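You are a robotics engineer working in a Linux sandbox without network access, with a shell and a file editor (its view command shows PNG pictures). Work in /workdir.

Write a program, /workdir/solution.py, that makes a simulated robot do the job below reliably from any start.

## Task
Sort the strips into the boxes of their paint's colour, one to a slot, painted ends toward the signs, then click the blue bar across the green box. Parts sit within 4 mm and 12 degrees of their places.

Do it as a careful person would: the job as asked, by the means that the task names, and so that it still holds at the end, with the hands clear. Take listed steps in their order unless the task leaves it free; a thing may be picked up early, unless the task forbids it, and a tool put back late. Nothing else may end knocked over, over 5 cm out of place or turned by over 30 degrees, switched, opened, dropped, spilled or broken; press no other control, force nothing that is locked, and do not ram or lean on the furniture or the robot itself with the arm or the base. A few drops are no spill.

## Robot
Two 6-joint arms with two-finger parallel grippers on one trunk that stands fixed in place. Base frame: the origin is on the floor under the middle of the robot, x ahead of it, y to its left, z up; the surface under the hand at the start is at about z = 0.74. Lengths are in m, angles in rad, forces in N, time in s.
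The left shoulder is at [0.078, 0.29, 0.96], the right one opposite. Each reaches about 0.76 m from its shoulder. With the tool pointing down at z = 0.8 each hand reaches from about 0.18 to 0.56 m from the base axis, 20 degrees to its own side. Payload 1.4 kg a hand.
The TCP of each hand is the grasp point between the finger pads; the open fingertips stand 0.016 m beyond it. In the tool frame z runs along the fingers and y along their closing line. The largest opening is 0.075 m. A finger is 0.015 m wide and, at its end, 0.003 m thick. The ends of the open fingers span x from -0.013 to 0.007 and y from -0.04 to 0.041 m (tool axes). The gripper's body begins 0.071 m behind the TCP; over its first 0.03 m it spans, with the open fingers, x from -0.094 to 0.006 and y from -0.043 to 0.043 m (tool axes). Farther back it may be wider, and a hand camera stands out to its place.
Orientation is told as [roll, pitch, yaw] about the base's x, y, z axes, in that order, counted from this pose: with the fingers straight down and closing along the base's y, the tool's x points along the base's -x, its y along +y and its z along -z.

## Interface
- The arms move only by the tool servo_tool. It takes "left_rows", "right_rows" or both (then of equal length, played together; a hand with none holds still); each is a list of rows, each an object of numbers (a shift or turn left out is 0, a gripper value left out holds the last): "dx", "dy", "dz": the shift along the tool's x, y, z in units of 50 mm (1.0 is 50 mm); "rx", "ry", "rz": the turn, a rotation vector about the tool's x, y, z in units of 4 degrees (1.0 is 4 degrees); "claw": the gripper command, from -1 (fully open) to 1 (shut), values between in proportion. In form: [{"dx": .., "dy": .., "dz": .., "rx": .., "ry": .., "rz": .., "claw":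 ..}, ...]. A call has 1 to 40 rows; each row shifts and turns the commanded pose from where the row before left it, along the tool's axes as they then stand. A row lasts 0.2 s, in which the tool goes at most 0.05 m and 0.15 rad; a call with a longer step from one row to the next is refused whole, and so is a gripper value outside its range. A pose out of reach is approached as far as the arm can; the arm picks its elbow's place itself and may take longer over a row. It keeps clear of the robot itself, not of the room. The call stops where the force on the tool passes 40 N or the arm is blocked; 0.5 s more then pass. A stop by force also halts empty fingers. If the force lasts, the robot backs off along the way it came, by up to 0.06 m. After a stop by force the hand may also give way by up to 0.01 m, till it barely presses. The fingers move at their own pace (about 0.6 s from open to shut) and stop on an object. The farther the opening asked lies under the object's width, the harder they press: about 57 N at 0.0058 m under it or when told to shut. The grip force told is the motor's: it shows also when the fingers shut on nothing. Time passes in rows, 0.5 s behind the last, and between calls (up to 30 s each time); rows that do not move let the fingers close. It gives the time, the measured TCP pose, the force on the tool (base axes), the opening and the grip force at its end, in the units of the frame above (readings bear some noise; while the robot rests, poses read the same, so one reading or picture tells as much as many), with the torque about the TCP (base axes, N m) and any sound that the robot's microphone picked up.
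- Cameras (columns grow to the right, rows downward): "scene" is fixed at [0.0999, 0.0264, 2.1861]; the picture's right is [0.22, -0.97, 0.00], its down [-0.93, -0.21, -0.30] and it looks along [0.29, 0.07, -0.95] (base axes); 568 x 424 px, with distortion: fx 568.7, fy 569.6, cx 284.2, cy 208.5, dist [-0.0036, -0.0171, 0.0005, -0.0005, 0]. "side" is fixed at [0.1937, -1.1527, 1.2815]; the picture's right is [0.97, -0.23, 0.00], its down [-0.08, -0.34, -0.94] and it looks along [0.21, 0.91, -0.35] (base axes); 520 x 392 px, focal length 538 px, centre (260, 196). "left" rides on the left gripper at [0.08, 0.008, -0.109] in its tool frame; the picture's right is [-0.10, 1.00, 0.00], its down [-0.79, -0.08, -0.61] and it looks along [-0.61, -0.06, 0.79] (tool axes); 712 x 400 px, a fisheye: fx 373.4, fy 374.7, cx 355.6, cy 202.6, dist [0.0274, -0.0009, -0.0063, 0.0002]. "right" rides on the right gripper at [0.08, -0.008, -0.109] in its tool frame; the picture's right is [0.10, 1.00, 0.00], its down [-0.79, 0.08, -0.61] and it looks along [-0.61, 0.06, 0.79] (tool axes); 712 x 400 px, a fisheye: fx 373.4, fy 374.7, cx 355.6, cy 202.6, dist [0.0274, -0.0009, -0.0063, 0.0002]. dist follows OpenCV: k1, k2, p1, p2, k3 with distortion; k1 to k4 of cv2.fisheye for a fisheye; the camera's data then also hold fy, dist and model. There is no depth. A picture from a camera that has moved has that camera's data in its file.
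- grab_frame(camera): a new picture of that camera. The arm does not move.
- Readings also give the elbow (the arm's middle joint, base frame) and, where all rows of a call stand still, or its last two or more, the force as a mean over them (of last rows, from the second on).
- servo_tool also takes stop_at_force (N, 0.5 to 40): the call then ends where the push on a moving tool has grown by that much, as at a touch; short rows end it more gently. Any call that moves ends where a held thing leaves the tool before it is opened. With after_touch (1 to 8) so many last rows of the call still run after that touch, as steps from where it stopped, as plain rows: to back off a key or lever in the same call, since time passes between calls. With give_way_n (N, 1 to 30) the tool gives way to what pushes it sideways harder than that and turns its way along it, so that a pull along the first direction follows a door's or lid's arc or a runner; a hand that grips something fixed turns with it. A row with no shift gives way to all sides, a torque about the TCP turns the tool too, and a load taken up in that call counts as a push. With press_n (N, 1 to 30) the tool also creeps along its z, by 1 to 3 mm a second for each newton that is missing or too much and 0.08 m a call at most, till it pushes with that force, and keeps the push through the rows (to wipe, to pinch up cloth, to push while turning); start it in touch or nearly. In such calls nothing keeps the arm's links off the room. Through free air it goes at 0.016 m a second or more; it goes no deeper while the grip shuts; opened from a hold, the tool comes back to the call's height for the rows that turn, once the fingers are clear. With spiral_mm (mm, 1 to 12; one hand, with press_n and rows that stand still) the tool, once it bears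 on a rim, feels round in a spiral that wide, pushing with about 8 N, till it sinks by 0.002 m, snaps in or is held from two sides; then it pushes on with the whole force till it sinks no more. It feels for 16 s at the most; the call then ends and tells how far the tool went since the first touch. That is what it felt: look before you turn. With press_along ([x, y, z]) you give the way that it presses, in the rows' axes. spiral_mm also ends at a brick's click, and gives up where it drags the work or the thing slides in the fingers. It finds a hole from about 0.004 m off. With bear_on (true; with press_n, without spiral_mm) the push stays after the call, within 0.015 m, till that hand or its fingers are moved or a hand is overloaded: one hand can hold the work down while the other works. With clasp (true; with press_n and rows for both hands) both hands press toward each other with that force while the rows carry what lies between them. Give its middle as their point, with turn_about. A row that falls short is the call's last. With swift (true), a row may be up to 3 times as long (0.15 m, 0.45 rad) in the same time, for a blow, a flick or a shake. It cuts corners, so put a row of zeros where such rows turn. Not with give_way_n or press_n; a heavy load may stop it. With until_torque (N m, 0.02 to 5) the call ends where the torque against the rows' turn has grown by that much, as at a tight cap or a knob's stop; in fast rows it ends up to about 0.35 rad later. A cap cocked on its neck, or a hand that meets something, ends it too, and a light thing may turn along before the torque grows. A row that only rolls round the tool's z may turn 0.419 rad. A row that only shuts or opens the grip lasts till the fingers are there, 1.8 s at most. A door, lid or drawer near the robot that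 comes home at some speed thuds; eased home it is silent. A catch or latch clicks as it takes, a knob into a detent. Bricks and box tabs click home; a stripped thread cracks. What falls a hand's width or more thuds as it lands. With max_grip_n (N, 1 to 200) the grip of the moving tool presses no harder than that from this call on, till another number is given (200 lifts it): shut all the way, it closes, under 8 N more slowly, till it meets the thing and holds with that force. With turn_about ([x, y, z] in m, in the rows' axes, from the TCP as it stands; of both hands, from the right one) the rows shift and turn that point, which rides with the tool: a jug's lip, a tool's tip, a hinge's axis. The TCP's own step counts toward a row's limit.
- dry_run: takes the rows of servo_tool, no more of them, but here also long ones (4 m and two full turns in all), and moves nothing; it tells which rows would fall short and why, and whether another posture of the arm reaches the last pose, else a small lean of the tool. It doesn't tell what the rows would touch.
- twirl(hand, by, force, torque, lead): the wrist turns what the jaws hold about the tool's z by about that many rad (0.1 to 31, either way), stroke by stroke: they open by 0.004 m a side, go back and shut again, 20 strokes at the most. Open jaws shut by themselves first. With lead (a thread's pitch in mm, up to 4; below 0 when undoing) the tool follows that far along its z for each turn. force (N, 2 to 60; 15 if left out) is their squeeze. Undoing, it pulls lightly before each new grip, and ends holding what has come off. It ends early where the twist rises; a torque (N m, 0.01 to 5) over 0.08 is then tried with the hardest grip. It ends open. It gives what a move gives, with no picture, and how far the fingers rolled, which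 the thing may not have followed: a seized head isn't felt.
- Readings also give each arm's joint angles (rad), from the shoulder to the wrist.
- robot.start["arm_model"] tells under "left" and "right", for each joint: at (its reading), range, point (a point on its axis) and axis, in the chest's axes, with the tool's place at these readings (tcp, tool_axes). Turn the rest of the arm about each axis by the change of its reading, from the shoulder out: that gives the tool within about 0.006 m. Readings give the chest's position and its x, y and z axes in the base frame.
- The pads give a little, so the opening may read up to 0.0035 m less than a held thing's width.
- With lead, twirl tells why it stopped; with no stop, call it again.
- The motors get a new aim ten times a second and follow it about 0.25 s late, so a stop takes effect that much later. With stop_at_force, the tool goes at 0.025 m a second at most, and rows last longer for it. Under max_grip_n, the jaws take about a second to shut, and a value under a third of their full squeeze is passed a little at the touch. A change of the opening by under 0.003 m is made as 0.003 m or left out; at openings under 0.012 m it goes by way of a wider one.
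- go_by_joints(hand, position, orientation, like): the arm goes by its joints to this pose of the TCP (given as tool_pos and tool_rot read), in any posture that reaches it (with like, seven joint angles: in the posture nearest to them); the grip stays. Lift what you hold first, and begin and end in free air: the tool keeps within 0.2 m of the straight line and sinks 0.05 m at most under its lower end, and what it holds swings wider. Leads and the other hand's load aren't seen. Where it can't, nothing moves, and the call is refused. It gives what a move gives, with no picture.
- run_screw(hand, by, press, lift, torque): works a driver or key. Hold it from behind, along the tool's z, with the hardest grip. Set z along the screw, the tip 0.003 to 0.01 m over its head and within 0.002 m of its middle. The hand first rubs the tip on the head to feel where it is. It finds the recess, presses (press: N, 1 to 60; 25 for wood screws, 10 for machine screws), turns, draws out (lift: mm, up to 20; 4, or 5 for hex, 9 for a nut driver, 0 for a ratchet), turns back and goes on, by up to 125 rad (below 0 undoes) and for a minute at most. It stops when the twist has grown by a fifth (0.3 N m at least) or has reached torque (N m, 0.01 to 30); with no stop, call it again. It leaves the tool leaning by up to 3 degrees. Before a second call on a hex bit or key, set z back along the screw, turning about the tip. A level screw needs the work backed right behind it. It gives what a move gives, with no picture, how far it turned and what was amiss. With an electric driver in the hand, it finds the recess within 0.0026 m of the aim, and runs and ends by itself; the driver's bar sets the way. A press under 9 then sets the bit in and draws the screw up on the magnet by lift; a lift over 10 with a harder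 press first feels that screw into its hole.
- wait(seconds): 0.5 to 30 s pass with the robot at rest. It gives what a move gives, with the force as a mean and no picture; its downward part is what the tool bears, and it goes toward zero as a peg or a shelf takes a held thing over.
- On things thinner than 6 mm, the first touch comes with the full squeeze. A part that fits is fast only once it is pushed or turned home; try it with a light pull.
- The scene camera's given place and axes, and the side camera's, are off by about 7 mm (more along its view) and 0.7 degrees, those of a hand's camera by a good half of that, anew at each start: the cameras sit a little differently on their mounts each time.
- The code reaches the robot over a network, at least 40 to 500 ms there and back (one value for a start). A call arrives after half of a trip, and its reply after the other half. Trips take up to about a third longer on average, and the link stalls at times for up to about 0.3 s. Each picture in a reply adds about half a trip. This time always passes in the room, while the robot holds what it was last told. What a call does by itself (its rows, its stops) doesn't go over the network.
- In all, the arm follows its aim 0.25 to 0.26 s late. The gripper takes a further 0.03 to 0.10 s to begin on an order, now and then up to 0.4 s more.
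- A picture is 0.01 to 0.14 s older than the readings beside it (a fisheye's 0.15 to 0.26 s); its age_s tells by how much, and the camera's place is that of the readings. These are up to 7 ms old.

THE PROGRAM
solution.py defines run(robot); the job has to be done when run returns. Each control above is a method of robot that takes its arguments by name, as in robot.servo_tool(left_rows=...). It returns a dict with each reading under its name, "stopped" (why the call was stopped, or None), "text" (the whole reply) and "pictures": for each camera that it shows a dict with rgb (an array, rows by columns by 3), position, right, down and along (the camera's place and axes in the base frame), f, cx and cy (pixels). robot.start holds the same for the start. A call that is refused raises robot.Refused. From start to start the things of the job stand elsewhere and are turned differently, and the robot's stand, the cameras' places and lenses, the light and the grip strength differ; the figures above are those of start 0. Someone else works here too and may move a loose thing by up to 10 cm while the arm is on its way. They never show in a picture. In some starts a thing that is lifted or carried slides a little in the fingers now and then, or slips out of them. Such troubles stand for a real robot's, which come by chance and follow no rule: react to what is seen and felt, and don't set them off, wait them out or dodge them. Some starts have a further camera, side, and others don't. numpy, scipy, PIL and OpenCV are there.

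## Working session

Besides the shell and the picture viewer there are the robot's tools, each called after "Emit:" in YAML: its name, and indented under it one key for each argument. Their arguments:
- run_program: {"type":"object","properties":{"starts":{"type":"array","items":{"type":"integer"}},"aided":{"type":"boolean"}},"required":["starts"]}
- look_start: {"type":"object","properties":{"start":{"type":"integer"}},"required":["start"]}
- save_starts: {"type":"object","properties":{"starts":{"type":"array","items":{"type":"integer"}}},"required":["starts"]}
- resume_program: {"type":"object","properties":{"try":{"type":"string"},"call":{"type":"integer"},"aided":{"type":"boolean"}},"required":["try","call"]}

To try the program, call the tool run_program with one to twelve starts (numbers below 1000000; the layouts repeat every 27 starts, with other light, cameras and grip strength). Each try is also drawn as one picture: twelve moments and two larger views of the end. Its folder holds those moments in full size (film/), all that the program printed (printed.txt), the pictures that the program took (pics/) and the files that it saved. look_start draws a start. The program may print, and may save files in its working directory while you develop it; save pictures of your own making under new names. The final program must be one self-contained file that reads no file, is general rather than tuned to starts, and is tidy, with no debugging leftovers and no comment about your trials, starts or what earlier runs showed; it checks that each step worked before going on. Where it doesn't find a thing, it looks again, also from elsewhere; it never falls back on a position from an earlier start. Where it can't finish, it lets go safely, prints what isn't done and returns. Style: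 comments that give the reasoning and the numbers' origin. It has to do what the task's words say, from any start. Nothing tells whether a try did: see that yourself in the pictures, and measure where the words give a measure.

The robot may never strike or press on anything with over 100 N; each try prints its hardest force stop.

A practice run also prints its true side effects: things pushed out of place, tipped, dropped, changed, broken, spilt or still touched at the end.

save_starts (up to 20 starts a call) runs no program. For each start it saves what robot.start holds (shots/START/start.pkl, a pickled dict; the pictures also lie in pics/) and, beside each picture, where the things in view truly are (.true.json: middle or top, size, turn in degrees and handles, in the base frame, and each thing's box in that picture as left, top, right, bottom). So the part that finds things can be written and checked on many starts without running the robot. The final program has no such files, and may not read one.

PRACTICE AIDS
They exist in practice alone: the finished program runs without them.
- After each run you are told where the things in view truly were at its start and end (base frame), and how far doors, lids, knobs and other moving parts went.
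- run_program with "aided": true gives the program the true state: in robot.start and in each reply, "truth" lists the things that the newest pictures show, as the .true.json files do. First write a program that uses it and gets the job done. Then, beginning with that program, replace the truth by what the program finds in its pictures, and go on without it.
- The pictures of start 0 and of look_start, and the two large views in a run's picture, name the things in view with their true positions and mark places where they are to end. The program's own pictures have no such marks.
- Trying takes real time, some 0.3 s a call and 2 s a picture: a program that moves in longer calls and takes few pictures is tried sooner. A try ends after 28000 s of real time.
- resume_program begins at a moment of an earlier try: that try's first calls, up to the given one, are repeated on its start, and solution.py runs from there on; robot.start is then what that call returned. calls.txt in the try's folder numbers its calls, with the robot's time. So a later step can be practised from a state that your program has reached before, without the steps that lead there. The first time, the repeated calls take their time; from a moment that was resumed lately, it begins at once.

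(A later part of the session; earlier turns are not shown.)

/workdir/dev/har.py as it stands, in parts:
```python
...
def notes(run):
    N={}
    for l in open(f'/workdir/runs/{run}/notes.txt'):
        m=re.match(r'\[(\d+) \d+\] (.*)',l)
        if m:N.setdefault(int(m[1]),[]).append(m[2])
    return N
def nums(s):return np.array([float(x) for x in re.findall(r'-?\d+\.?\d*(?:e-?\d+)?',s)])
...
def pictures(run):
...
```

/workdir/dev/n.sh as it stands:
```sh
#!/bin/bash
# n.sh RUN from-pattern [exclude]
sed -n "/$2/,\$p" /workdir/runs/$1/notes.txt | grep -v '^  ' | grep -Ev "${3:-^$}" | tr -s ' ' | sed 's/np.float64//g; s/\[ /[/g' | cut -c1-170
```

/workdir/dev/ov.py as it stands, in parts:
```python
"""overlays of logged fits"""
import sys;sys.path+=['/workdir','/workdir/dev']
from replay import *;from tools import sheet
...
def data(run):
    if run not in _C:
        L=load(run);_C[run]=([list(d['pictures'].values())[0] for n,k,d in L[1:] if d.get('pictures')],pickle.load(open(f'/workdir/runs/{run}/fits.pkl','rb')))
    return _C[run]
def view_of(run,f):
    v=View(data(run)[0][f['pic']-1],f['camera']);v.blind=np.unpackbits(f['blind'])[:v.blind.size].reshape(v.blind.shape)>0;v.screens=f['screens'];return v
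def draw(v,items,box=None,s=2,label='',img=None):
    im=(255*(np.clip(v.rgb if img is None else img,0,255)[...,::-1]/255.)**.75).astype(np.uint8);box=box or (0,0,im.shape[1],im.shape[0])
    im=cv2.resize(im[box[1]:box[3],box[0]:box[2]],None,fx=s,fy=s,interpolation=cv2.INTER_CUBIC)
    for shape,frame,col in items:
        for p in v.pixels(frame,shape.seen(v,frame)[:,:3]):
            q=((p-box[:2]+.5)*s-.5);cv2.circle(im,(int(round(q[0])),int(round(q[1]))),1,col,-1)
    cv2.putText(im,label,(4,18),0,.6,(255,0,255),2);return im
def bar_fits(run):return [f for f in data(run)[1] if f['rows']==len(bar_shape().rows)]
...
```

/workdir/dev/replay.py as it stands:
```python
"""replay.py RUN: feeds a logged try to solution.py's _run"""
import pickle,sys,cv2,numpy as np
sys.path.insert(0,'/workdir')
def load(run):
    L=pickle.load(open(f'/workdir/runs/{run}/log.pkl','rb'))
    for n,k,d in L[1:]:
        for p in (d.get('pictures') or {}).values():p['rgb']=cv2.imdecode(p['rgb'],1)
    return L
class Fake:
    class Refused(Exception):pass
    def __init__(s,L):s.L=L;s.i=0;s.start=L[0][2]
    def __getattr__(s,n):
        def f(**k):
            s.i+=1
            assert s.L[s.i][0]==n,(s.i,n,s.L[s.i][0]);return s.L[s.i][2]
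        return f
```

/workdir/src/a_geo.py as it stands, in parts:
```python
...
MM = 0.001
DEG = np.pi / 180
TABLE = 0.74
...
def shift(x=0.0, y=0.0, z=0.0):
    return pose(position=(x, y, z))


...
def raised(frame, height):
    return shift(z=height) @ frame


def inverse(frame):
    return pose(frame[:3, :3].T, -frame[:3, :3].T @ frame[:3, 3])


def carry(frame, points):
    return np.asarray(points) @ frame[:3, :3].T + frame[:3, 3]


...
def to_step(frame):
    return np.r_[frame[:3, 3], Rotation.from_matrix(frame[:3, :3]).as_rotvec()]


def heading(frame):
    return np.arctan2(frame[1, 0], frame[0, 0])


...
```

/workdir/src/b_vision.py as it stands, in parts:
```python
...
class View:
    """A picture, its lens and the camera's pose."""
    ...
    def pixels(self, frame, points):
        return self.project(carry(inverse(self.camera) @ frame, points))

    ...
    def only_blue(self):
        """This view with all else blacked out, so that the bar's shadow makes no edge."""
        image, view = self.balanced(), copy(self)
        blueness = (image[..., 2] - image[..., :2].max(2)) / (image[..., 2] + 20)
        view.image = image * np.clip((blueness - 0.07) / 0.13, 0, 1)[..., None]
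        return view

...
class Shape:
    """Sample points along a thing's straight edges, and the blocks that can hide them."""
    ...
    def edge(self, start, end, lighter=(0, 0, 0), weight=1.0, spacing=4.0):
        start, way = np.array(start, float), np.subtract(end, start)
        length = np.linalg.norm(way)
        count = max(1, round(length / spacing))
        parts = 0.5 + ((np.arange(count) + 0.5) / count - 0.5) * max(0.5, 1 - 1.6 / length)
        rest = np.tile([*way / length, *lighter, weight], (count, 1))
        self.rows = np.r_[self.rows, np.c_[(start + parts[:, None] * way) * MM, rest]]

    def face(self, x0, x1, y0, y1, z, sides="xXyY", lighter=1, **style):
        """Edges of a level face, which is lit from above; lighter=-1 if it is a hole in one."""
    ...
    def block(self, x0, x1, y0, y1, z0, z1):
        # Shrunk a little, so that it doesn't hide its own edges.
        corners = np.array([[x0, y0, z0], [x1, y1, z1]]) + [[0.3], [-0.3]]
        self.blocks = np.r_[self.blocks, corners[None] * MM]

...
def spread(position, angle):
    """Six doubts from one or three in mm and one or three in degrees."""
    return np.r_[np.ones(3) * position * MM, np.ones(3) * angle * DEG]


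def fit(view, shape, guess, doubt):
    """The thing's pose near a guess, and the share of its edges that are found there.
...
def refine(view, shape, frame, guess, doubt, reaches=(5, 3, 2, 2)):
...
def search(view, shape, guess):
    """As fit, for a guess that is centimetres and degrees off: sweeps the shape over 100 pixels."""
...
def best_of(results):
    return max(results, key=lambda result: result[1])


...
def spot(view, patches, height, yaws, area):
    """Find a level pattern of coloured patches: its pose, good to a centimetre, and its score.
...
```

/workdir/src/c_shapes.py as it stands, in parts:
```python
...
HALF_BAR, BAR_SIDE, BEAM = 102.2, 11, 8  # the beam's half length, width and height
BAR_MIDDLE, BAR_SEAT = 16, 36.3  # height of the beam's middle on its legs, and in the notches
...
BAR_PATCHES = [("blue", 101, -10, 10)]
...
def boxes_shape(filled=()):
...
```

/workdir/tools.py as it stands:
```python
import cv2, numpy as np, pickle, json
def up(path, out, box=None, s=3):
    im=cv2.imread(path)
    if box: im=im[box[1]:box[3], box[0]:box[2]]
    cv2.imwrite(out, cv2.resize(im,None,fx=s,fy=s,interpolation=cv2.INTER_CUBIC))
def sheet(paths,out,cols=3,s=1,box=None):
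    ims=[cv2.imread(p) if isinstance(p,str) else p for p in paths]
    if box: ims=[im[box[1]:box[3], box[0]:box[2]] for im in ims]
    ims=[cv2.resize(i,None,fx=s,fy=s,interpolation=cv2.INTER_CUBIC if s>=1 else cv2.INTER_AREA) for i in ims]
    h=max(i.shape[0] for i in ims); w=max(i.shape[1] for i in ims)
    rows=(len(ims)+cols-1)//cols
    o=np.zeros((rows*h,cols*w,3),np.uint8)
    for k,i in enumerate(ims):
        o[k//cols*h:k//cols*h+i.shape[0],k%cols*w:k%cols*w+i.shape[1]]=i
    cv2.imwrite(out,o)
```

View /workdir/v/a.png

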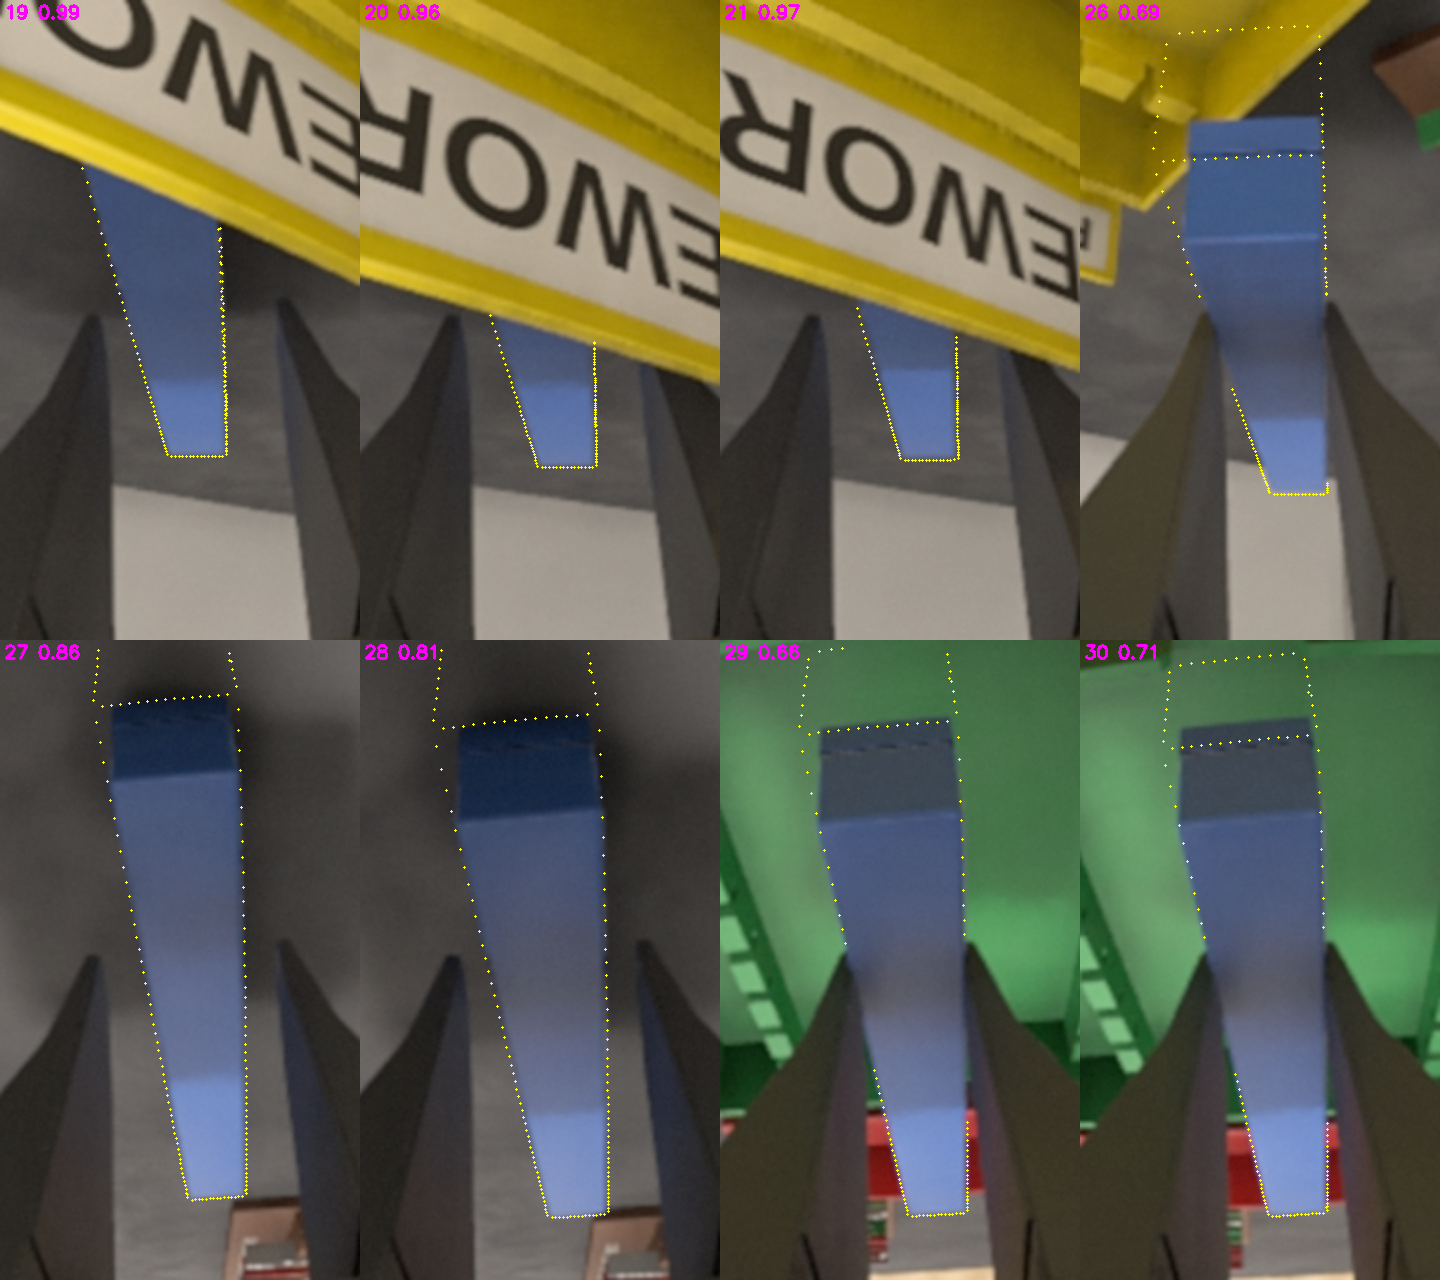

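```bash
cd /workdir; python dev/ov.py 014_start23 30,32,33,34,39 5 290,0,430,340 2; cp v/a.png v/b.png;  python dev/ov.py 014_start3 33,34,35,36,45 5 290,0,430,340 2; python -c "
import cv2,numpy as np
cv2.imwrite('/workdir/v/a.png',np.vstack([cv2.imread('/workdir/v/b.png'),cv2.imread('/workdir/v/a.png')]))"
```

```text
(no output)
```

View /workdir/v/a.png

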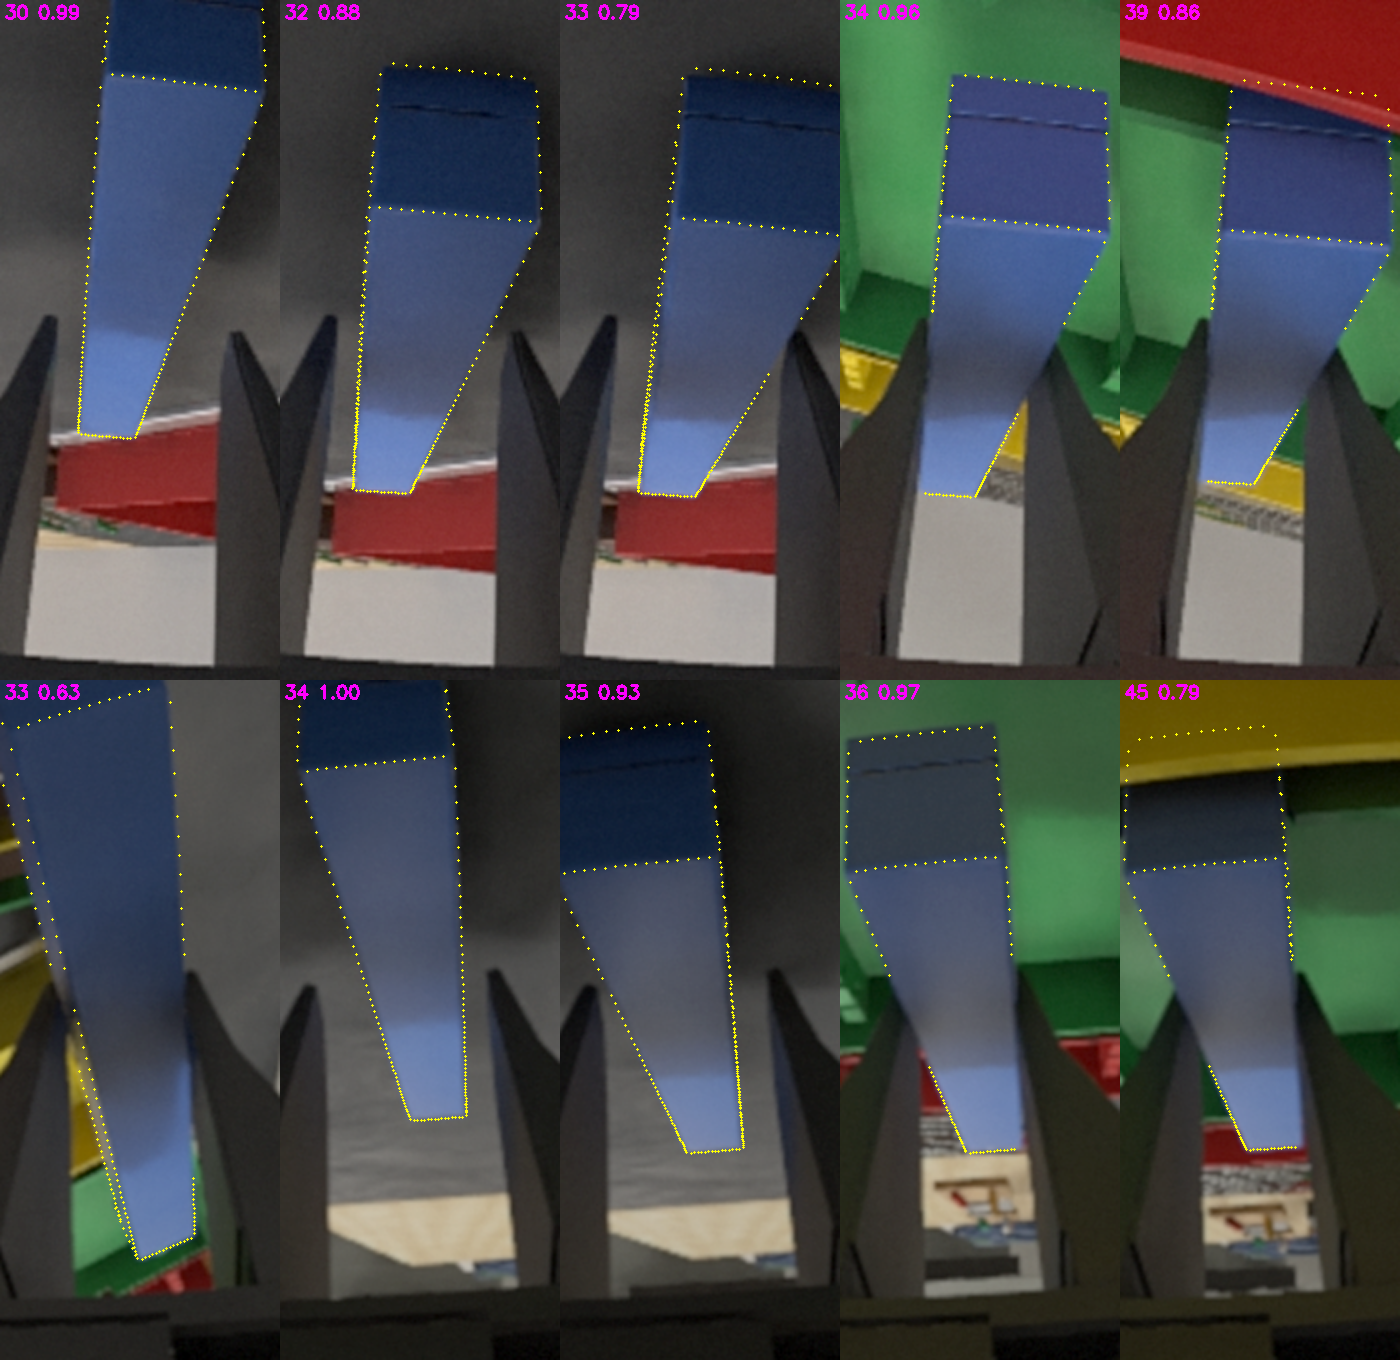

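```bash
cd /workdir; cat > dev/t24.py <<'E'
import sys;sys.path+=['/workdir','/workdir/dev']
from ov import *
def shape2(long=0.15,lighter=1):
    shape = Shape()
    shape.face(-HALF_BAR, HALF_BAR, -BAR_SIDE, BAR_SIDE, BEAM, "yY",weight=long,lighter=lighter)
    shape.face(-HALF_BAR, HALF_BAR, -BAR_SIDE, BAR_SIDE, BEAM, "xX", spacing=1.5,lighter=lighter)
    shape.face(-HALF_BAR, HALF_BAR, -BAR_SIDE, BAR_SIDE, -BEAM, "yY", lighter=0, weight=long/2)
    shape.face(-HALF_BAR, HALF_BAR, -BAR_SIDE, BAR_SIDE, -BAR_MIDDLE, "xX", lighter=0, spacing=2,weight=.5)
    shape.block(-HALF_BAR, HALF_BAR, -BAR_SIDE, BAR_SIDE, -BEAM, BEAM)
    for x in (-HALF_BAR, HALF_BAR):
        shape.block(*sorted((x, x * 0.97)), -BAR_SIDE, BAR_SIDE, -BAR_MIDDLE, BEAM)
        for y in (-BAR_SIDE, BAR_SIDE):
            shape.edge((x, y, -BAR_MIDDLE), (x, y, BEAM), spacing=3,weight=.5)
    return shape
for run,idx in (('014_start0',[27,28,29,30,35,36]),('014_start3',[34,35,36,37,38,45]),('014_start23',[30,31,32,33,34,35,36,38,39,49,50,51,52,53])):
    print(run)
    for f in bar_fits(run):
        if f['pic'] not in idx:continue
        v=view_of(run,f);b=v.only_blue();out=[]
        g=f['guess'];d=spread([5,5,2],[.5,.6,2])
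        r=[fit(b,shape2(),g@shift(x*MM),d) for x in (0,-8,8,-16,16,-24,24)]
        fr,sh=best_of(r)
        fr2,sh2=refine(v,shape2(.5,0),fr,fr,spread(4,2),(3,2,2))
        def s(fr):
            c=inverse(v.camera)@fr;e=carry(inverse(fr),v.camera[:3,3])*1000
            return f'cam {e[0]:6.1f} {e[1]:5.1f} {e[2]:5.1f} z {fr[2,3]*1000:5.1f} p {-fr[2,0]*1000:4.0f}'
        print(f['pic'],s(f['frame']),'|',s(fr),f'{sh:.2f}|',s(fr2),f'{sh2:.2f}',np.round(sorted(set(round(x[1],2) for x in r))[::-1][:3],2))
E
python dev/t24.py
```

```text
014_start0
27 cam -162.8   3.5 108.9 z 761.8 p  -35 | cam -180.7   3.6 108.0 z 758.9 p  -11 0.99| cam -182.1   4.0 110.6 z 757.1 p  -15 0.95 [0.99 0.83 0.6 ]
28 cam -159.1   5.1  91.8 z 759.9 p  -41 | cam -177.8   4.8  88.9 z 758.5 p  -12 0.98| cam -179.1   3.8  90.8 z 757.2 p  -15 0.85 [0.98 0.74 0.53]
29 cam -161.7   5.7  95.5 z 811.5 p  -50 | cam -181.6   4.6  96.1 z 808.4 p  -31 0.90| cam -180.0   4.9  91.4 z 810.1 p  -14 0.99 [0.9  0.88 0.87]
30 cam -164.9   4.7  96.2 z 806.2 p  -47 | cam -182.0   4.9  99.7 z 802.3 p  -41 0.95| cam -179.9   4.8  91.6 z 805.5 p  -14 1.00 [0.95 0.93 0.72]
35 cam -161.1   6.3 114.9 z 807.5 p  -65 | cam -161.8   4.3 116.3 z 806.3 p  -65 0.70| cam -162.2   4.5 111.2 z 808.3 p  -46 0.91 [0.7  0.69 0.58]
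36 cam -159.1   6.1 115.6 z 780.5 p  -19 | cam -136.7   4.9 114.5 z 779.8 p   -8 0.72| cam -136.1   4.8 113.6 z 781.1 p  -11 0.87 [0.72 0.61 0.36]
014_start3
34 cam -182.3   7.1  78.6 z 761.8 p  -22 | cam -182.4   7.5  78.5 z 761.7 p  -21 0.98| cam -184.0   7.3  80.2 z 760.4 p  -23 0.90 [0.98 0.68 0.67]
35 cam -184.5  10.6  61.3 z 760.5 p  -23 | cam -184.5  11.1  61.2 z 760.4 p  -23 0.97| cam -185.8  10.6  62.1 z 759.6 p  -23 0.89 [0.97 0.96 0.78]
36 cam -187.9   9.3  64.4 z 813.2 p  -48 | cam -188.0   9.8  64.5 z 813.1 p  -49 0.98| cam -186.0   9.9  62.2 z 813.8 p  -41 0.99 [0.98 0.96 0.95]
37 cam -187.8   9.1  64.7 z 806.8 p  -51 | cam -187.8   9.4  64.6 z 806.8 p  -51 0.96| cam -185.9   9.6  62.5 z 807.5 p  -44 0.95 [0.96 0.95 0.82]
38 cam -188.0   9.9  64.3 z 786.7 p  -24 | cam -188.5  10.0  64.8 z 786.4 p  -25 0.80| cam -186.3   9.5  62.7 z 787.5 p  -20 0.94 [0.8  0.78 0.77]
45 cam -187.1   9.9  62.6 z 781.5 p  -28 | cam -187.0   9.7  62.5 z 781.5 p  -28 0.78| cam -185.9  10.6  61.7 z 782.2 p  -28 0.85 [0.78 0.64 0.58]
014_start23
30 cam -179.0  -9.2  74.0 z 756.4 p   10 | cam -161.4 -10.1  76.2 z 757.9 p  -12 0.98| cam -178.1 -10.7  76.5 z 755.2 p    2 0.78 [0.98 0.94 0.91]
31 cam -181.2 -12.2  56.7 z 755.3 p   10 | cam -182.1 -12.6  57.4 z 754.8 p    8 0.83| cam -183.3 -11.6  58.8 z 754.3 p    4 0.90 [0.83 0.82 0.81]
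32 cam -182.3  -9.8  56.9 z 754.8 p    8 | cam -182.5 -10.1  57.2 z 754.6 p    8 0.94| cam -183.8 -10.4  58.4 z 754.0 p    3 0.97 [0.94 0.93 0.8 ]
33 cam -180.1 -12.7  53.7 z 755.3 p   10 | cam -180.6 -12.8  54.0 z 755.1 p    9 0.82| cam -181.9 -12.0  55.4 z 754.6 p    5 0.86 [0.82 0.81 0.79]
34 cam -184.5 -11.1  57.5 z 813.0 p  -54 | cam -184.6 -11.1  57.6 z 812.9 p  -54 0.97| cam -183.8 -10.8  56.7 z 813.1 p  -50 0.97 [0.97 0.72 0.71]
35 cam -184.5 -11.2  57.4 z 805.6 p  -50 | cam -184.4 -11.2  57.4 z 805.6 p  -50 0.98| cam -183.8 -10.9  56.6 z 805.8 p  -47 0.99 [0.98 0.76 0.61]
36 cam -184.0 -11.4  56.6 z 783.7 p  -10 | cam -184.0 -11.2  56.6 z 783.7 p  -10 0.87| cam -182.8 -10.9  56.0 z 784.5 p  -11 0.92 [0.87 0.78 0.67]
38 cam -185.9 -11.5  52.9 z 808.6 p  -50 | cam -186.0 -11.6  52.9 z 808.6 p  -50 0.99| cam -185.1 -11.4  52.0 z 808.7 p  -46 0.99 [0.99 0.98 0.68]
39 cam -185.2 -11.9  52.1 z 784.3 p  -12 | cam -185.4 -11.7  52.3 z 784.2 p  -12 0.86| cam -184.3 -11.4  51.7 z 784.8 p  -12 0.92 [0.86 0.7  0.62]
49 cam -176.3  -8.4  75.5 z 757.3 p   -7 | cam -176.6  -8.4  75.9 z 757.1 p   -7 1.00| cam -178.9  -8.5  78.5 z 755.2 p  -12 1.00 [1.   0.86 0.69]
50 cam -182.4 -11.6  58.5 z 756.0 p  -12 | cam -182.6 -11.5  58.6 z 755.9 p  -12 0.91| cam -185.2 -11.5  60.5 z 754.4 p  -13 0.92 [0.91 0.9  0.89]
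51 cam -181.0 -13.3  55.7 z 755.8 p  -10 | cam -181.1 -12.9  55.8 z 755.8 p  -10 0.88| cam -183.4 -12.7  57.3 z 754.4 p  -11 0.82 [0.88 0.86 0.85]
52 cam -182.0 -10.3  56.1 z 755.7 p  -11 | cam -182.4 -10.5  56.3 z 755.5 p  -11 0.91| cam -184.3 -10.2  57.4 z 754.3 p  -11 0.91 [0.91 0.81 0.78]
53 cam -182.1 -14.9  58.0 z 755.4 p  -13 | cam -183.3 -15.6  59.1 z 754.8 p  -15 0.86| cam -185.1 -16.1  60.2 z 753.7 p  -15 0.83 [0.86 0.7  0.58]
```

```bash
cd /workdir; cat > dev/t25.py <<'E'
import sys,time;sys.path+=['/workdir','/workdir/dev']
from har import *
from ov import draw,sheet
from t24s import shape2
ims=[]
for run in sys.argv[1:]:
    L=load(run);N=notes(run);P=[list(d['pictures'].items())[0] for n,k,d in L[1:] if d.get('pictures')]
    # boxes by the left arm's last survey view
    B=None
    for k,a,look,ns,d in pictures(run):
        if any(l.startswith('boxes seen') for l in ns) and a.name=='left':
            v=look();b0=nums([l for l in N[k-2] if l.startswith('boxes')][0])
            B,sh=search(v,boxes_shape(),shift(b0[0]/1000,b0[1]/1000,TABLE+.0055));break
    for k in [i+1 for i,(c,p) in enumerate(P) if c=='scene' and i>=16][:2]:
        v=View(P[k-1][1]);t=time.time()
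        seen,share=fit(v,boxes_shape(),B,spread([20,20,12],[.01,.01,.7]))
        v.camera=B@inverse(seen)@v.camera
        bar,score=spot(v,BAR_PATCHES,20,np.arange(0,180,2)*DEG,(0.15, 0.95, -0.7, 0.8));g=raised(bar,.016)
        b1,s1=fit(v.only_blue(),shape2(.5),g,spread([5,5,.1],[.01,.01,3]))
        b2,s2=refine(v,shape2(.5,0),b1,b1,spread([3,3,.1],[.01,.01,1]),(2,2))
        f=lambda b:f'{b[0,3]*1000:.1f} {b[1,3]*1000:.1f} {heading(b)/DEG:.1f}'
        print(run,k,f'{share:.2f}',np.round(to_step(inverse(B)@seen)[[0,1,2,5]]*1000,1),f'{score:.2f}',f(bar),'|',f(b1),f'{s1:.2f} |',f(b2),f'{s2:.2f}',f'{time.time()-t:.1f}s')
    c=v.pixels(bar,[0,0,0]).astype(int);c2=v.pixels(B,[0,0,0]).astype(int);c=(c+c2)//2
    ims.append(draw(v,[(shape2(),b2,(0,255,255))],(max(0,c[0]-110),max(0,c[1]-80),c[0]+110,c[1]+80),3,run))
    print('   hand:',[l[-24:] for n in sorted(N) for l in N[n] if l.startswith('bar ') and float(l.split()[1])>.85 and nums(l)[-3]>600 and nums(l)[-1]<765][:5])
sheet(ims,'/workdir/v/a.png',2,1)
E
sed -n '1,/return shape/p' dev/t24.py > dev/t24s.py; python dev/t25.py 014_start0 014_start3 014_start5 014_start10 014_start19 014_start23 013_start1 011_start10 011_start5 013_start19
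```

```text
014_start0 17 0.88 [ 17.5 -13.2  -7.1 -23.8] 0.63 696.0 302.0 42.0 | 694.7 302.6 42.5 0.69 | 694.5 301.4 41.9 0.91 0.9s
   hand: ['] [688.63 301.03 757.07]', '] [679.69 295.15 760.64]', '] [677.78 292.91 760.52]']
014_start3 17 0.89 [ -6.2 -14.4   4.4 -20.1] 0.34 690.0 206.0 86.0 | 692.1 206.8 88.0 0.92 | 691.6 206.4 87.8 0.79 0.9s
014_start3 25 0.89 [ -6.2 -14.5   4.4 -20. ] 0.34 690.0 206.0 86.0 | 692.1 206.8 87.9 0.91 | 691.5 206.3 87.8 0.79 0.9s
   hand: ['] [692.   224.82 755.39]', '] [692.16 217.78 752.86]', '.43] [692.6 216.1 753.7]', '] [693.01 216.22 752.89]', '] [692.02 216.07 750.91]']
014_start5 17 0.87 [ -2.    3.3 -12.6 -18.2] 0.31 723.0 485.0 118.0 | 724.4 483.4 118.3 0.83 | 723.3 484.9 118.2 0.89 1.3s
014_start5 25 0.87 [ -2.    3.3 -12.4 -18.1] 0.31 723.0 485.0 118.0 | 724.5 483.4 118.3 0.83 | 723.4 484.7 118.2 0.90 1.0s
   hand: []
014_start10 17 0.80 [-12.1  24.5   0.3  32.1] 0.52 696.0 -19.0 90.0 | 697.9 -19.2 91.2 0.82 | 696.6 -18.2 90.4 0.84 0.9s
014_start10 25 0.79 [-12.   24.5   0.2  32.1] 0.53 696.0 -19.0 90.0 | 697.7 -18.9 91.0 0.82 | 696.5 -18.1 90.4 0.83 0.9s
   hand: []
014_start19 17 0.86 [-11.8  -1.3   7.6   4.9] 0.57 660.0 29.0 98.0 | 662.7 29.0 98.1 0.83 | 662.0 30.4 98.2 0.92 0.9s
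014_start19 20 0.86 [-11.8  -1.3   7.6   4.9] 0.49 690.0 -28.0 98.0 | 691.8 -29.0 98.2 0.86 | 691.4 -28.2 98.1 0.89 0.9s
   hand: ['] [694.59 -29.72 759.39]', '] [695.   -27.16 758.03]', '] [695.8  -26.46 756.65]']
014_start23 17 0.84 [ 15.2  16.2   7.4 -20.9] 0.46 750.0 119.0 90.0 | 752.2 121.6 90.9 0.76 | 751.2 121.0 89.7 0.79 0.9s
014_start23 22 0.84 [ 15.2  16.2   7.5 -20.8] 0.46 750.0 119.0 90.0 | 752.3 121.5 90.9 0.78 | 751.2 120.9 89.7 0.79 1.0s
   hand: ['] [750.12 174.82 757.39]', '] [750.37 171.89 756.81]', '] [750.17 171.59 757.01]', '] [750.03 171.45 756.64]']
013_start1 17 0.91 [ -1.6 -27.  -13.5 -26.2] 0.57 786.0 377.0 40.0 | 788.0 380.9 40.0 0.77 | 788.5 379.5 40.0 1.00 0.9sTraceback (most recent call last):
  File "/workdir/dev/t25.py", line 25, in <module>
    print('   hand:',[l[-24:] for n in sorted(N) for l in N[n] if l.startswith('bar ') and float(l.split()[1])>.85 and nums(l)[-3]>600 and nums(l)[-1]<765][:5])
                                                                                           ~~~~~^^^^^^^^^^^^^^
ValueError: could not convert string to float: 'sits'
```

```bash
cd /workdir; sed -i "s/if l.startswith('bar ') and/if re.match(r'bar \\\\d',l) and/" dev/t25.py; python dev/t25.py 014_start3 014_start5 014_start23 013_start1 011_start10 013_start19 | grep -A1 ' 17 ' | grep -v '^--' | tail -6; cp v/a.png v/b.png; python dev/ov.py 014_start23 23,24,26,28 2 0,0,712,400 0.93;  python -c "
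import sys;sys.path+=['/workdir']
from tools import sheet
sheet(['/workdir/v/b.png'],'/workdir/v/b.png',1,0.8)"
```

```text
013_start1 17 0.91 [ -1.6 -27.  -13.5 -26.2] 0.57 786.0 377.0 40.0 | 788.0 380.9 40.0 0.77 | 788.5 379.5 40.0 1.00 0.8s
   hand: ['] [782.89 385.42 760.3 ]', '] [787.51 381.47 757.56]', '] [786.72 380.95 757.82]']
011_start10 17 0.80 [-12.2  25.6   0.6  31.1] 0.52 696.0 -19.0 90.0 | 697.9 -19.8 91.3 0.85 | 696.5 -19.1 90.5 0.84 0.7s
   hand: ['] [699.27 -18.24 756.28]', '] [700.24 -17.79 756.74]', '] [699.98 -17.21 756.63]', '] [700.57 -17.29 757.35]', '] [701.45 -15.43 755.36]']
013_start19 17 0.86 [-12.1  -2.1   7.5   5.8] 0.57 663.0 32.0 98.0 | 663.0 29.6 98.1 0.83 | 662.3 31.1 98.2 0.92 0.7s
   hand: ['] [661.27  40.16 759.69]', '] [662.73  36.83 756.8 ]', '] [662.36  35.79 756.44]', '] [662.56  35.63 756.34]', '] [662.28  34.81 755.78]']
```

View /workdir/v/b.png

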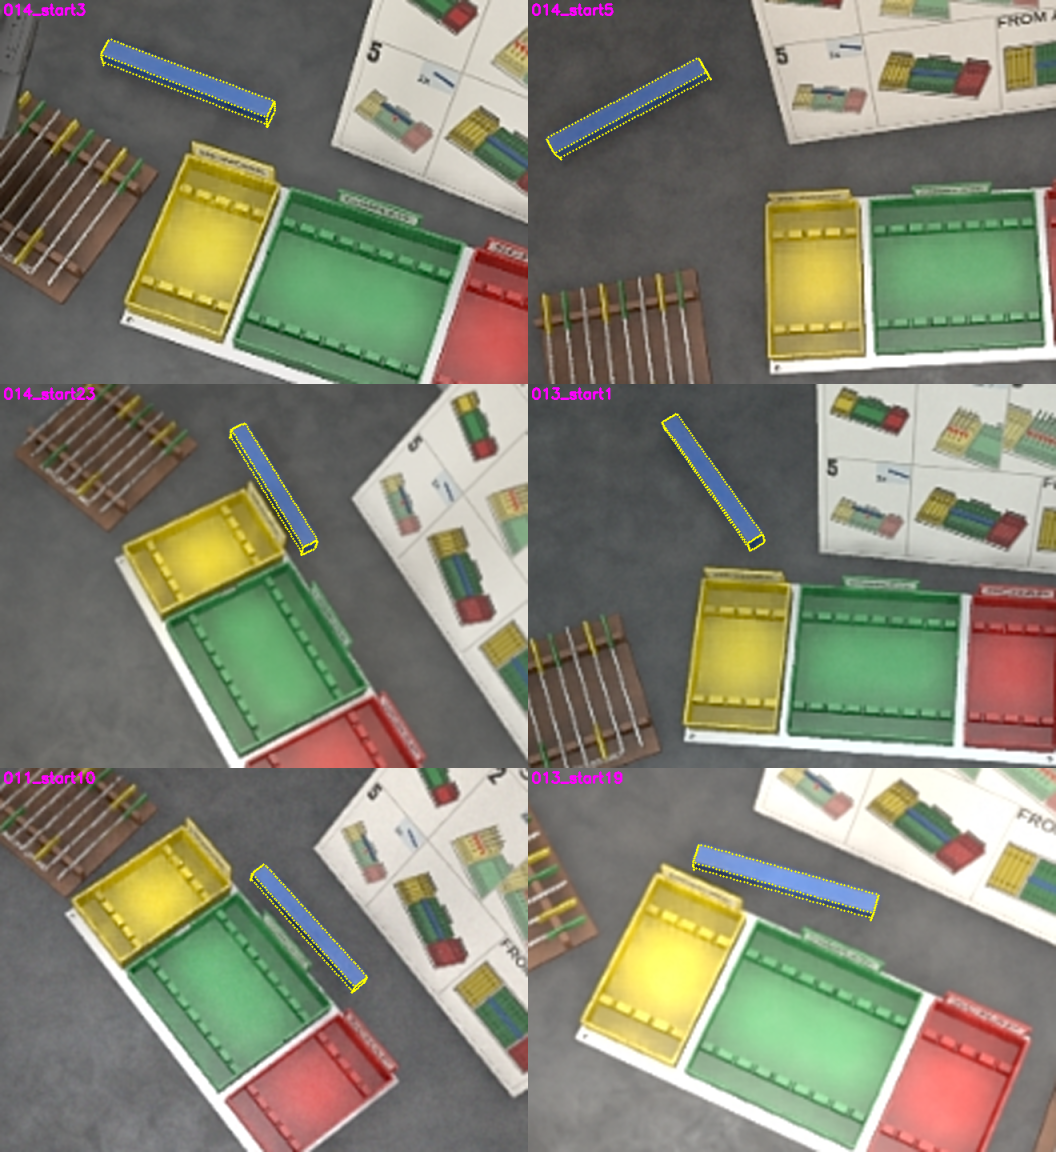

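View /workdir/v/a.png

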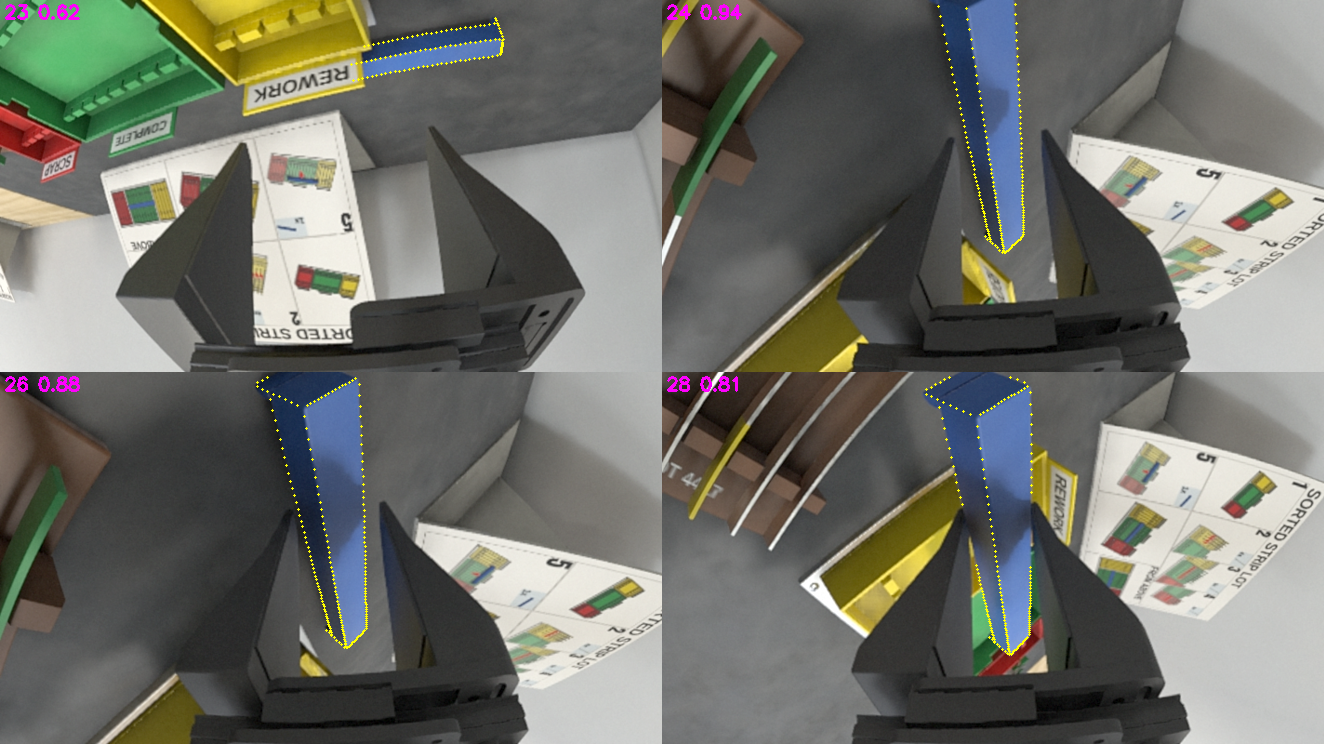

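```bash
cd /workdir; grep -E 'boxes|joints|mount' runs/014_start23/notes.txt | head -9 | cut -c1-200; cat > dev/t26.py <<'E'
import sys,time;sys.path+=['/workdir','/workdir/dev']
from ov import *
from t24s import shape2
ims=[]
for run in sys.argv[1:]:
    P,F=data(run);n=len(boxes_shape().rows)
    fb=[f for f in F if f['rows']==n and f['pic']>17 and f['share']>.7]
    B=fb[0]['frame'];print(np.round(B[:3,3]*1000,1),heading(B)/DEG,B[2,:2])
    v=View(P[16]);print(v.camera[:3,3])
    seen,share=fit(v,boxes_shape(),B,spread([20,20,12],[.01,.01,.7]))
    print(share,to_step(inverse(B)@seen)*1000)
    v.camera=B@inverse(seen)@v.camera
    bar,score=spot(v,BAR_PATCHES,20,np.arange(0,180,2)*DEG,(0.15, 0.95, -0.7, 0.8));g=raised(bar,.016)
    b1,s1=fit(v.only_blue(),shape2(.5),g,spread([5,5,.1],[.01,.01,3]));print(b1[:3,3]*1000,s1)
    c=v.pixels(B,[0.05,0,0]).astype(int)
    ims.append(draw(v,[(shape2(),b1,(0,255,255)),(boxes_shape(),B,(255,0,255))],(max(0,c[0]-130),max(0,c[1]-130),c[0]+130,c[1]+110),2.6,run))
sheet(ims,'/workdir/v/a.png',2,1)
E
python dev/t26.py 014_start23 014_start3
```

```text
[1 4] boxes [641. -74.] 0.81
[2 9] mount right 0.9 [-4.87  3.22  5.23  5.13  3.91  5.98]
[3 13] boxes seen 0.87 0.86
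[3 13] joints [  0.     0.     0.     0.     0.     0.    -6.56  11.61 -29.65 -28.07   1.27 -28.51 -15.89  11.91  -7.63] 0.58
[8 34] joints [  0.     0.     0.     0.     0.     0.    -4.15  14.72 -33.75 -29.32   7.48 -28.79   0.55   1.18   0.5 ] 0.6
[9 38] boxes [641. -74.] 0.81
[10 44] mount left 0.94 [5.66 3.96 0.1  0.69 6.93 0.05]
[11 49] boxes seen 0.89 0.84
[11 49] joints [ 26.25  10.94 -15.78  16.2    0.74  13.75  16.01   8.01 -21.89 -34.43   8.89 -24.94  -6.24   8.96  20.57] 0.72
[621.1 -48.5 746.2] 1.0853001270895888 [0.0022 0.0079]
[ 0.3434 -0.3836  1.8478]
0.8261252484180039 [ 13.5564 -29.6407   5.2882  -0.0303   0.0032 -20.8758]
[753.9425 168.4221 756.0079] 0.7483146067348466
[514.  -49.3 747.1] 1.1942569097483502 [ 0.0078 -0.0142]
[ 0.1306 -0.1124  1.8248]
0.8854654357574017 [ -9.6554 -16.2964   3.805   -0.0162   0.0237 -25.5272]
[694.3136 209.8015 756.0108] 0.9235955056096755
```

```bash
cd /workdir; dev/n.sh 014_start3 '\[44 220\] off' '\] (boxes|flat|TEXT)' | cut -c1-100; dev/n.sh 014_start0 '\[36 185\] off' '\] (boxes|flat|TEXT)' | cut -c1-100;  dev/n.sh 014_start23 '\[36 183\] off' '\] (boxes|flat|TEXT)' | head -14| cut -c1-100; cat dev/t14.py
```

```text
[44 220] off [4.51 2.85 4.46 4.49 3.41 6.92] [1.7 2.7 8.5]
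[44 224] press -0.59 [512.54 -2.41 800.78] [-1.8 0.5 1. ]
[44 225] press -0.78 [512.36 -2.24 798.97] [0.1 0.2 1. ]
[44 226] press -1.11 [511.75 -2.64 797.3 ] [-4.4 3.4 2.8]
[44 227] press -2.31 [511.36 -3.86 796.5 ] [-3. 2.5 4.3]
[44 228] press -3.65 [511.43 -4.2 795.84] [2.3 0.4 8.7]
[45 228] bar 0.79 [-0.93 0.12 0.49 7.05 3.14 0.27] [511.94 -53.17 781.52]
[45 228] off [3.31 0.24 -1.72 3.27 -0.74 1.87] [2.3 0.4 8.7]
[45 229] press -1.51 [511.15 -4.33 795.35] [-0.7 1.5 6.6]
[45 230] press -3.51 [511.15 -4.33 795.35] [-0.9 1.5 6.8]
[45 232] press -4.68 [511.01 -4.33 794.52] [-0.2 2.6 10.1]
[45 233] press -6.57 [511.14 -4.65 794.41] [-0.9 3.4 10.8]
[45 234] press -8.26 [510.91 -4.77 794.1 ] [-0.5 3.2 14.8]
[45 235] press -9.78 [510.84 -4.73 793.62] [-0.6 3.4 17. ]
[45 236] press -10.66 [510.42 -4.61 792.5 ] [-1.6 4.3 20.6]
[45 237] press -12.14 [510.21 -4.6 791.98] [-6.9 6.8 20.7]
[45 238] press -13.42 [510.31 -4.78 791.26] [-6.2 8.5 24.3]
[45 239] press -14.79 [509.96 -5.24 790.63] [-2.8 8.8 24.9]
[45 240] SOUND heard snap
[45 240] press -16.76 [509.87 -5.48 790.6 ] [-3.9 10.5 26.5]
[36 185] off [0.89 0.09 -1.49 0.88 0.61 0.79] [0.2 0.9 6.2]
[36 187] press -1.9 [505.31 111.37 799.57] [-5.3 2.1 5.3]
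[36 188] press -2.99 [505.14 111.45 798.66] [-6.1 2.6 6.2]
[36 189] press -4.4 [504.9 111.48 798.07] [1.1 1.4 11.8]
[36 190] press -5.04 [504.4 111.71 796.72] [1.1 1. 15. ]
[36 191] press -7.63 [504.91 111.49 797.3 ] [-4.5 2.8 11.9]
[36 192] SOUND heard snap
[36 192] press -7.66 [504.01 111.97 795.33] [1.9 0.2 17.7]
[36 183] off [1.85 -1.45 3.39 1.85 -0.92 4.3 ] [2.4 1.7 6.3]
[36 184] press -2.07 [619.81 -94.8 797.13] [-1.4 -1.4 6.7]
[36 185] press -4.1 [619.9 -94.77 797.17] [-7. -1.8 8.9]
[36 186] press -6.22 [620.31 -94.59 797.29] [-8.1 -2.1 8.8]
[36 187] press -7.44 [619.83 -94.71 796.5 ] [-7.5 -1.9 9.8]
[36 188] press -8.15 [619.4 -94.83 795.21] [-2.8 -2. 15.8]
[36 189] press -9.5 [619.04 -94.18 794.57] [-4.8 -2.9 16.9]
[36 190] press -11.26 [618.81 -93.69 794.33] [-4.3 -4.1 18.2]
[36 191] press -12.8 [618.16 -92.99 793.86] [-6. -4.4 21.4]
[36 192] press -15.57 [618.66 -92.54 794.64] [-11.9 -5.8 20.9]
[36 193] press -16.87 [618.89 -92.18 793.94] [-10.5 -6.4 22.5]
[36 194] press -18.62 [618.72 -92.11 793.69] [-8.2 -7.5 24.8]
[36 195] press -20.3 [618.76 -91.8 793.36] [-9.4 -7.4 27.4]
[37 199] bar 0.98 [0.63 -0.02 -1.02 -2.22 25.8 -1.97] [621.49 -50.39 812.33]
from har import *
import time
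out=pickle.load(open('lay4.pkl','rb'))
class R:start=pickle.load(open('../shots/0/start.pkl','rb'))
T=lambda p,z:shift(p[0],p[1],TABLE+z)@turn(yaw=p[2])
for k,(b,rk,bar) in out.items():
    t=Table(R);b=np.array([round((b[0]+.005-.01)/.05)*.05+.01,b[1],0]);t.boxes={a:T(b,.0055) for a in t.arms};t.rack={a:T(r,0) for a,r in zip(t.arms,rk)}
    B=Bar(t);S._TXT.clear();t0=time.time()
    try:
        arm,bb,grip=B.plan_fetch(T(bar,.016));p=B.plan_place();arm.held=inverse(grip)
        t.free_place(arm,p[0],p[1],.016)
    except Trouble as e:print(e)
    print(k,[x.split('] ',1)[1].replace('np.float64','') for x in S._TXT],round(time.time()-t0,1))
```

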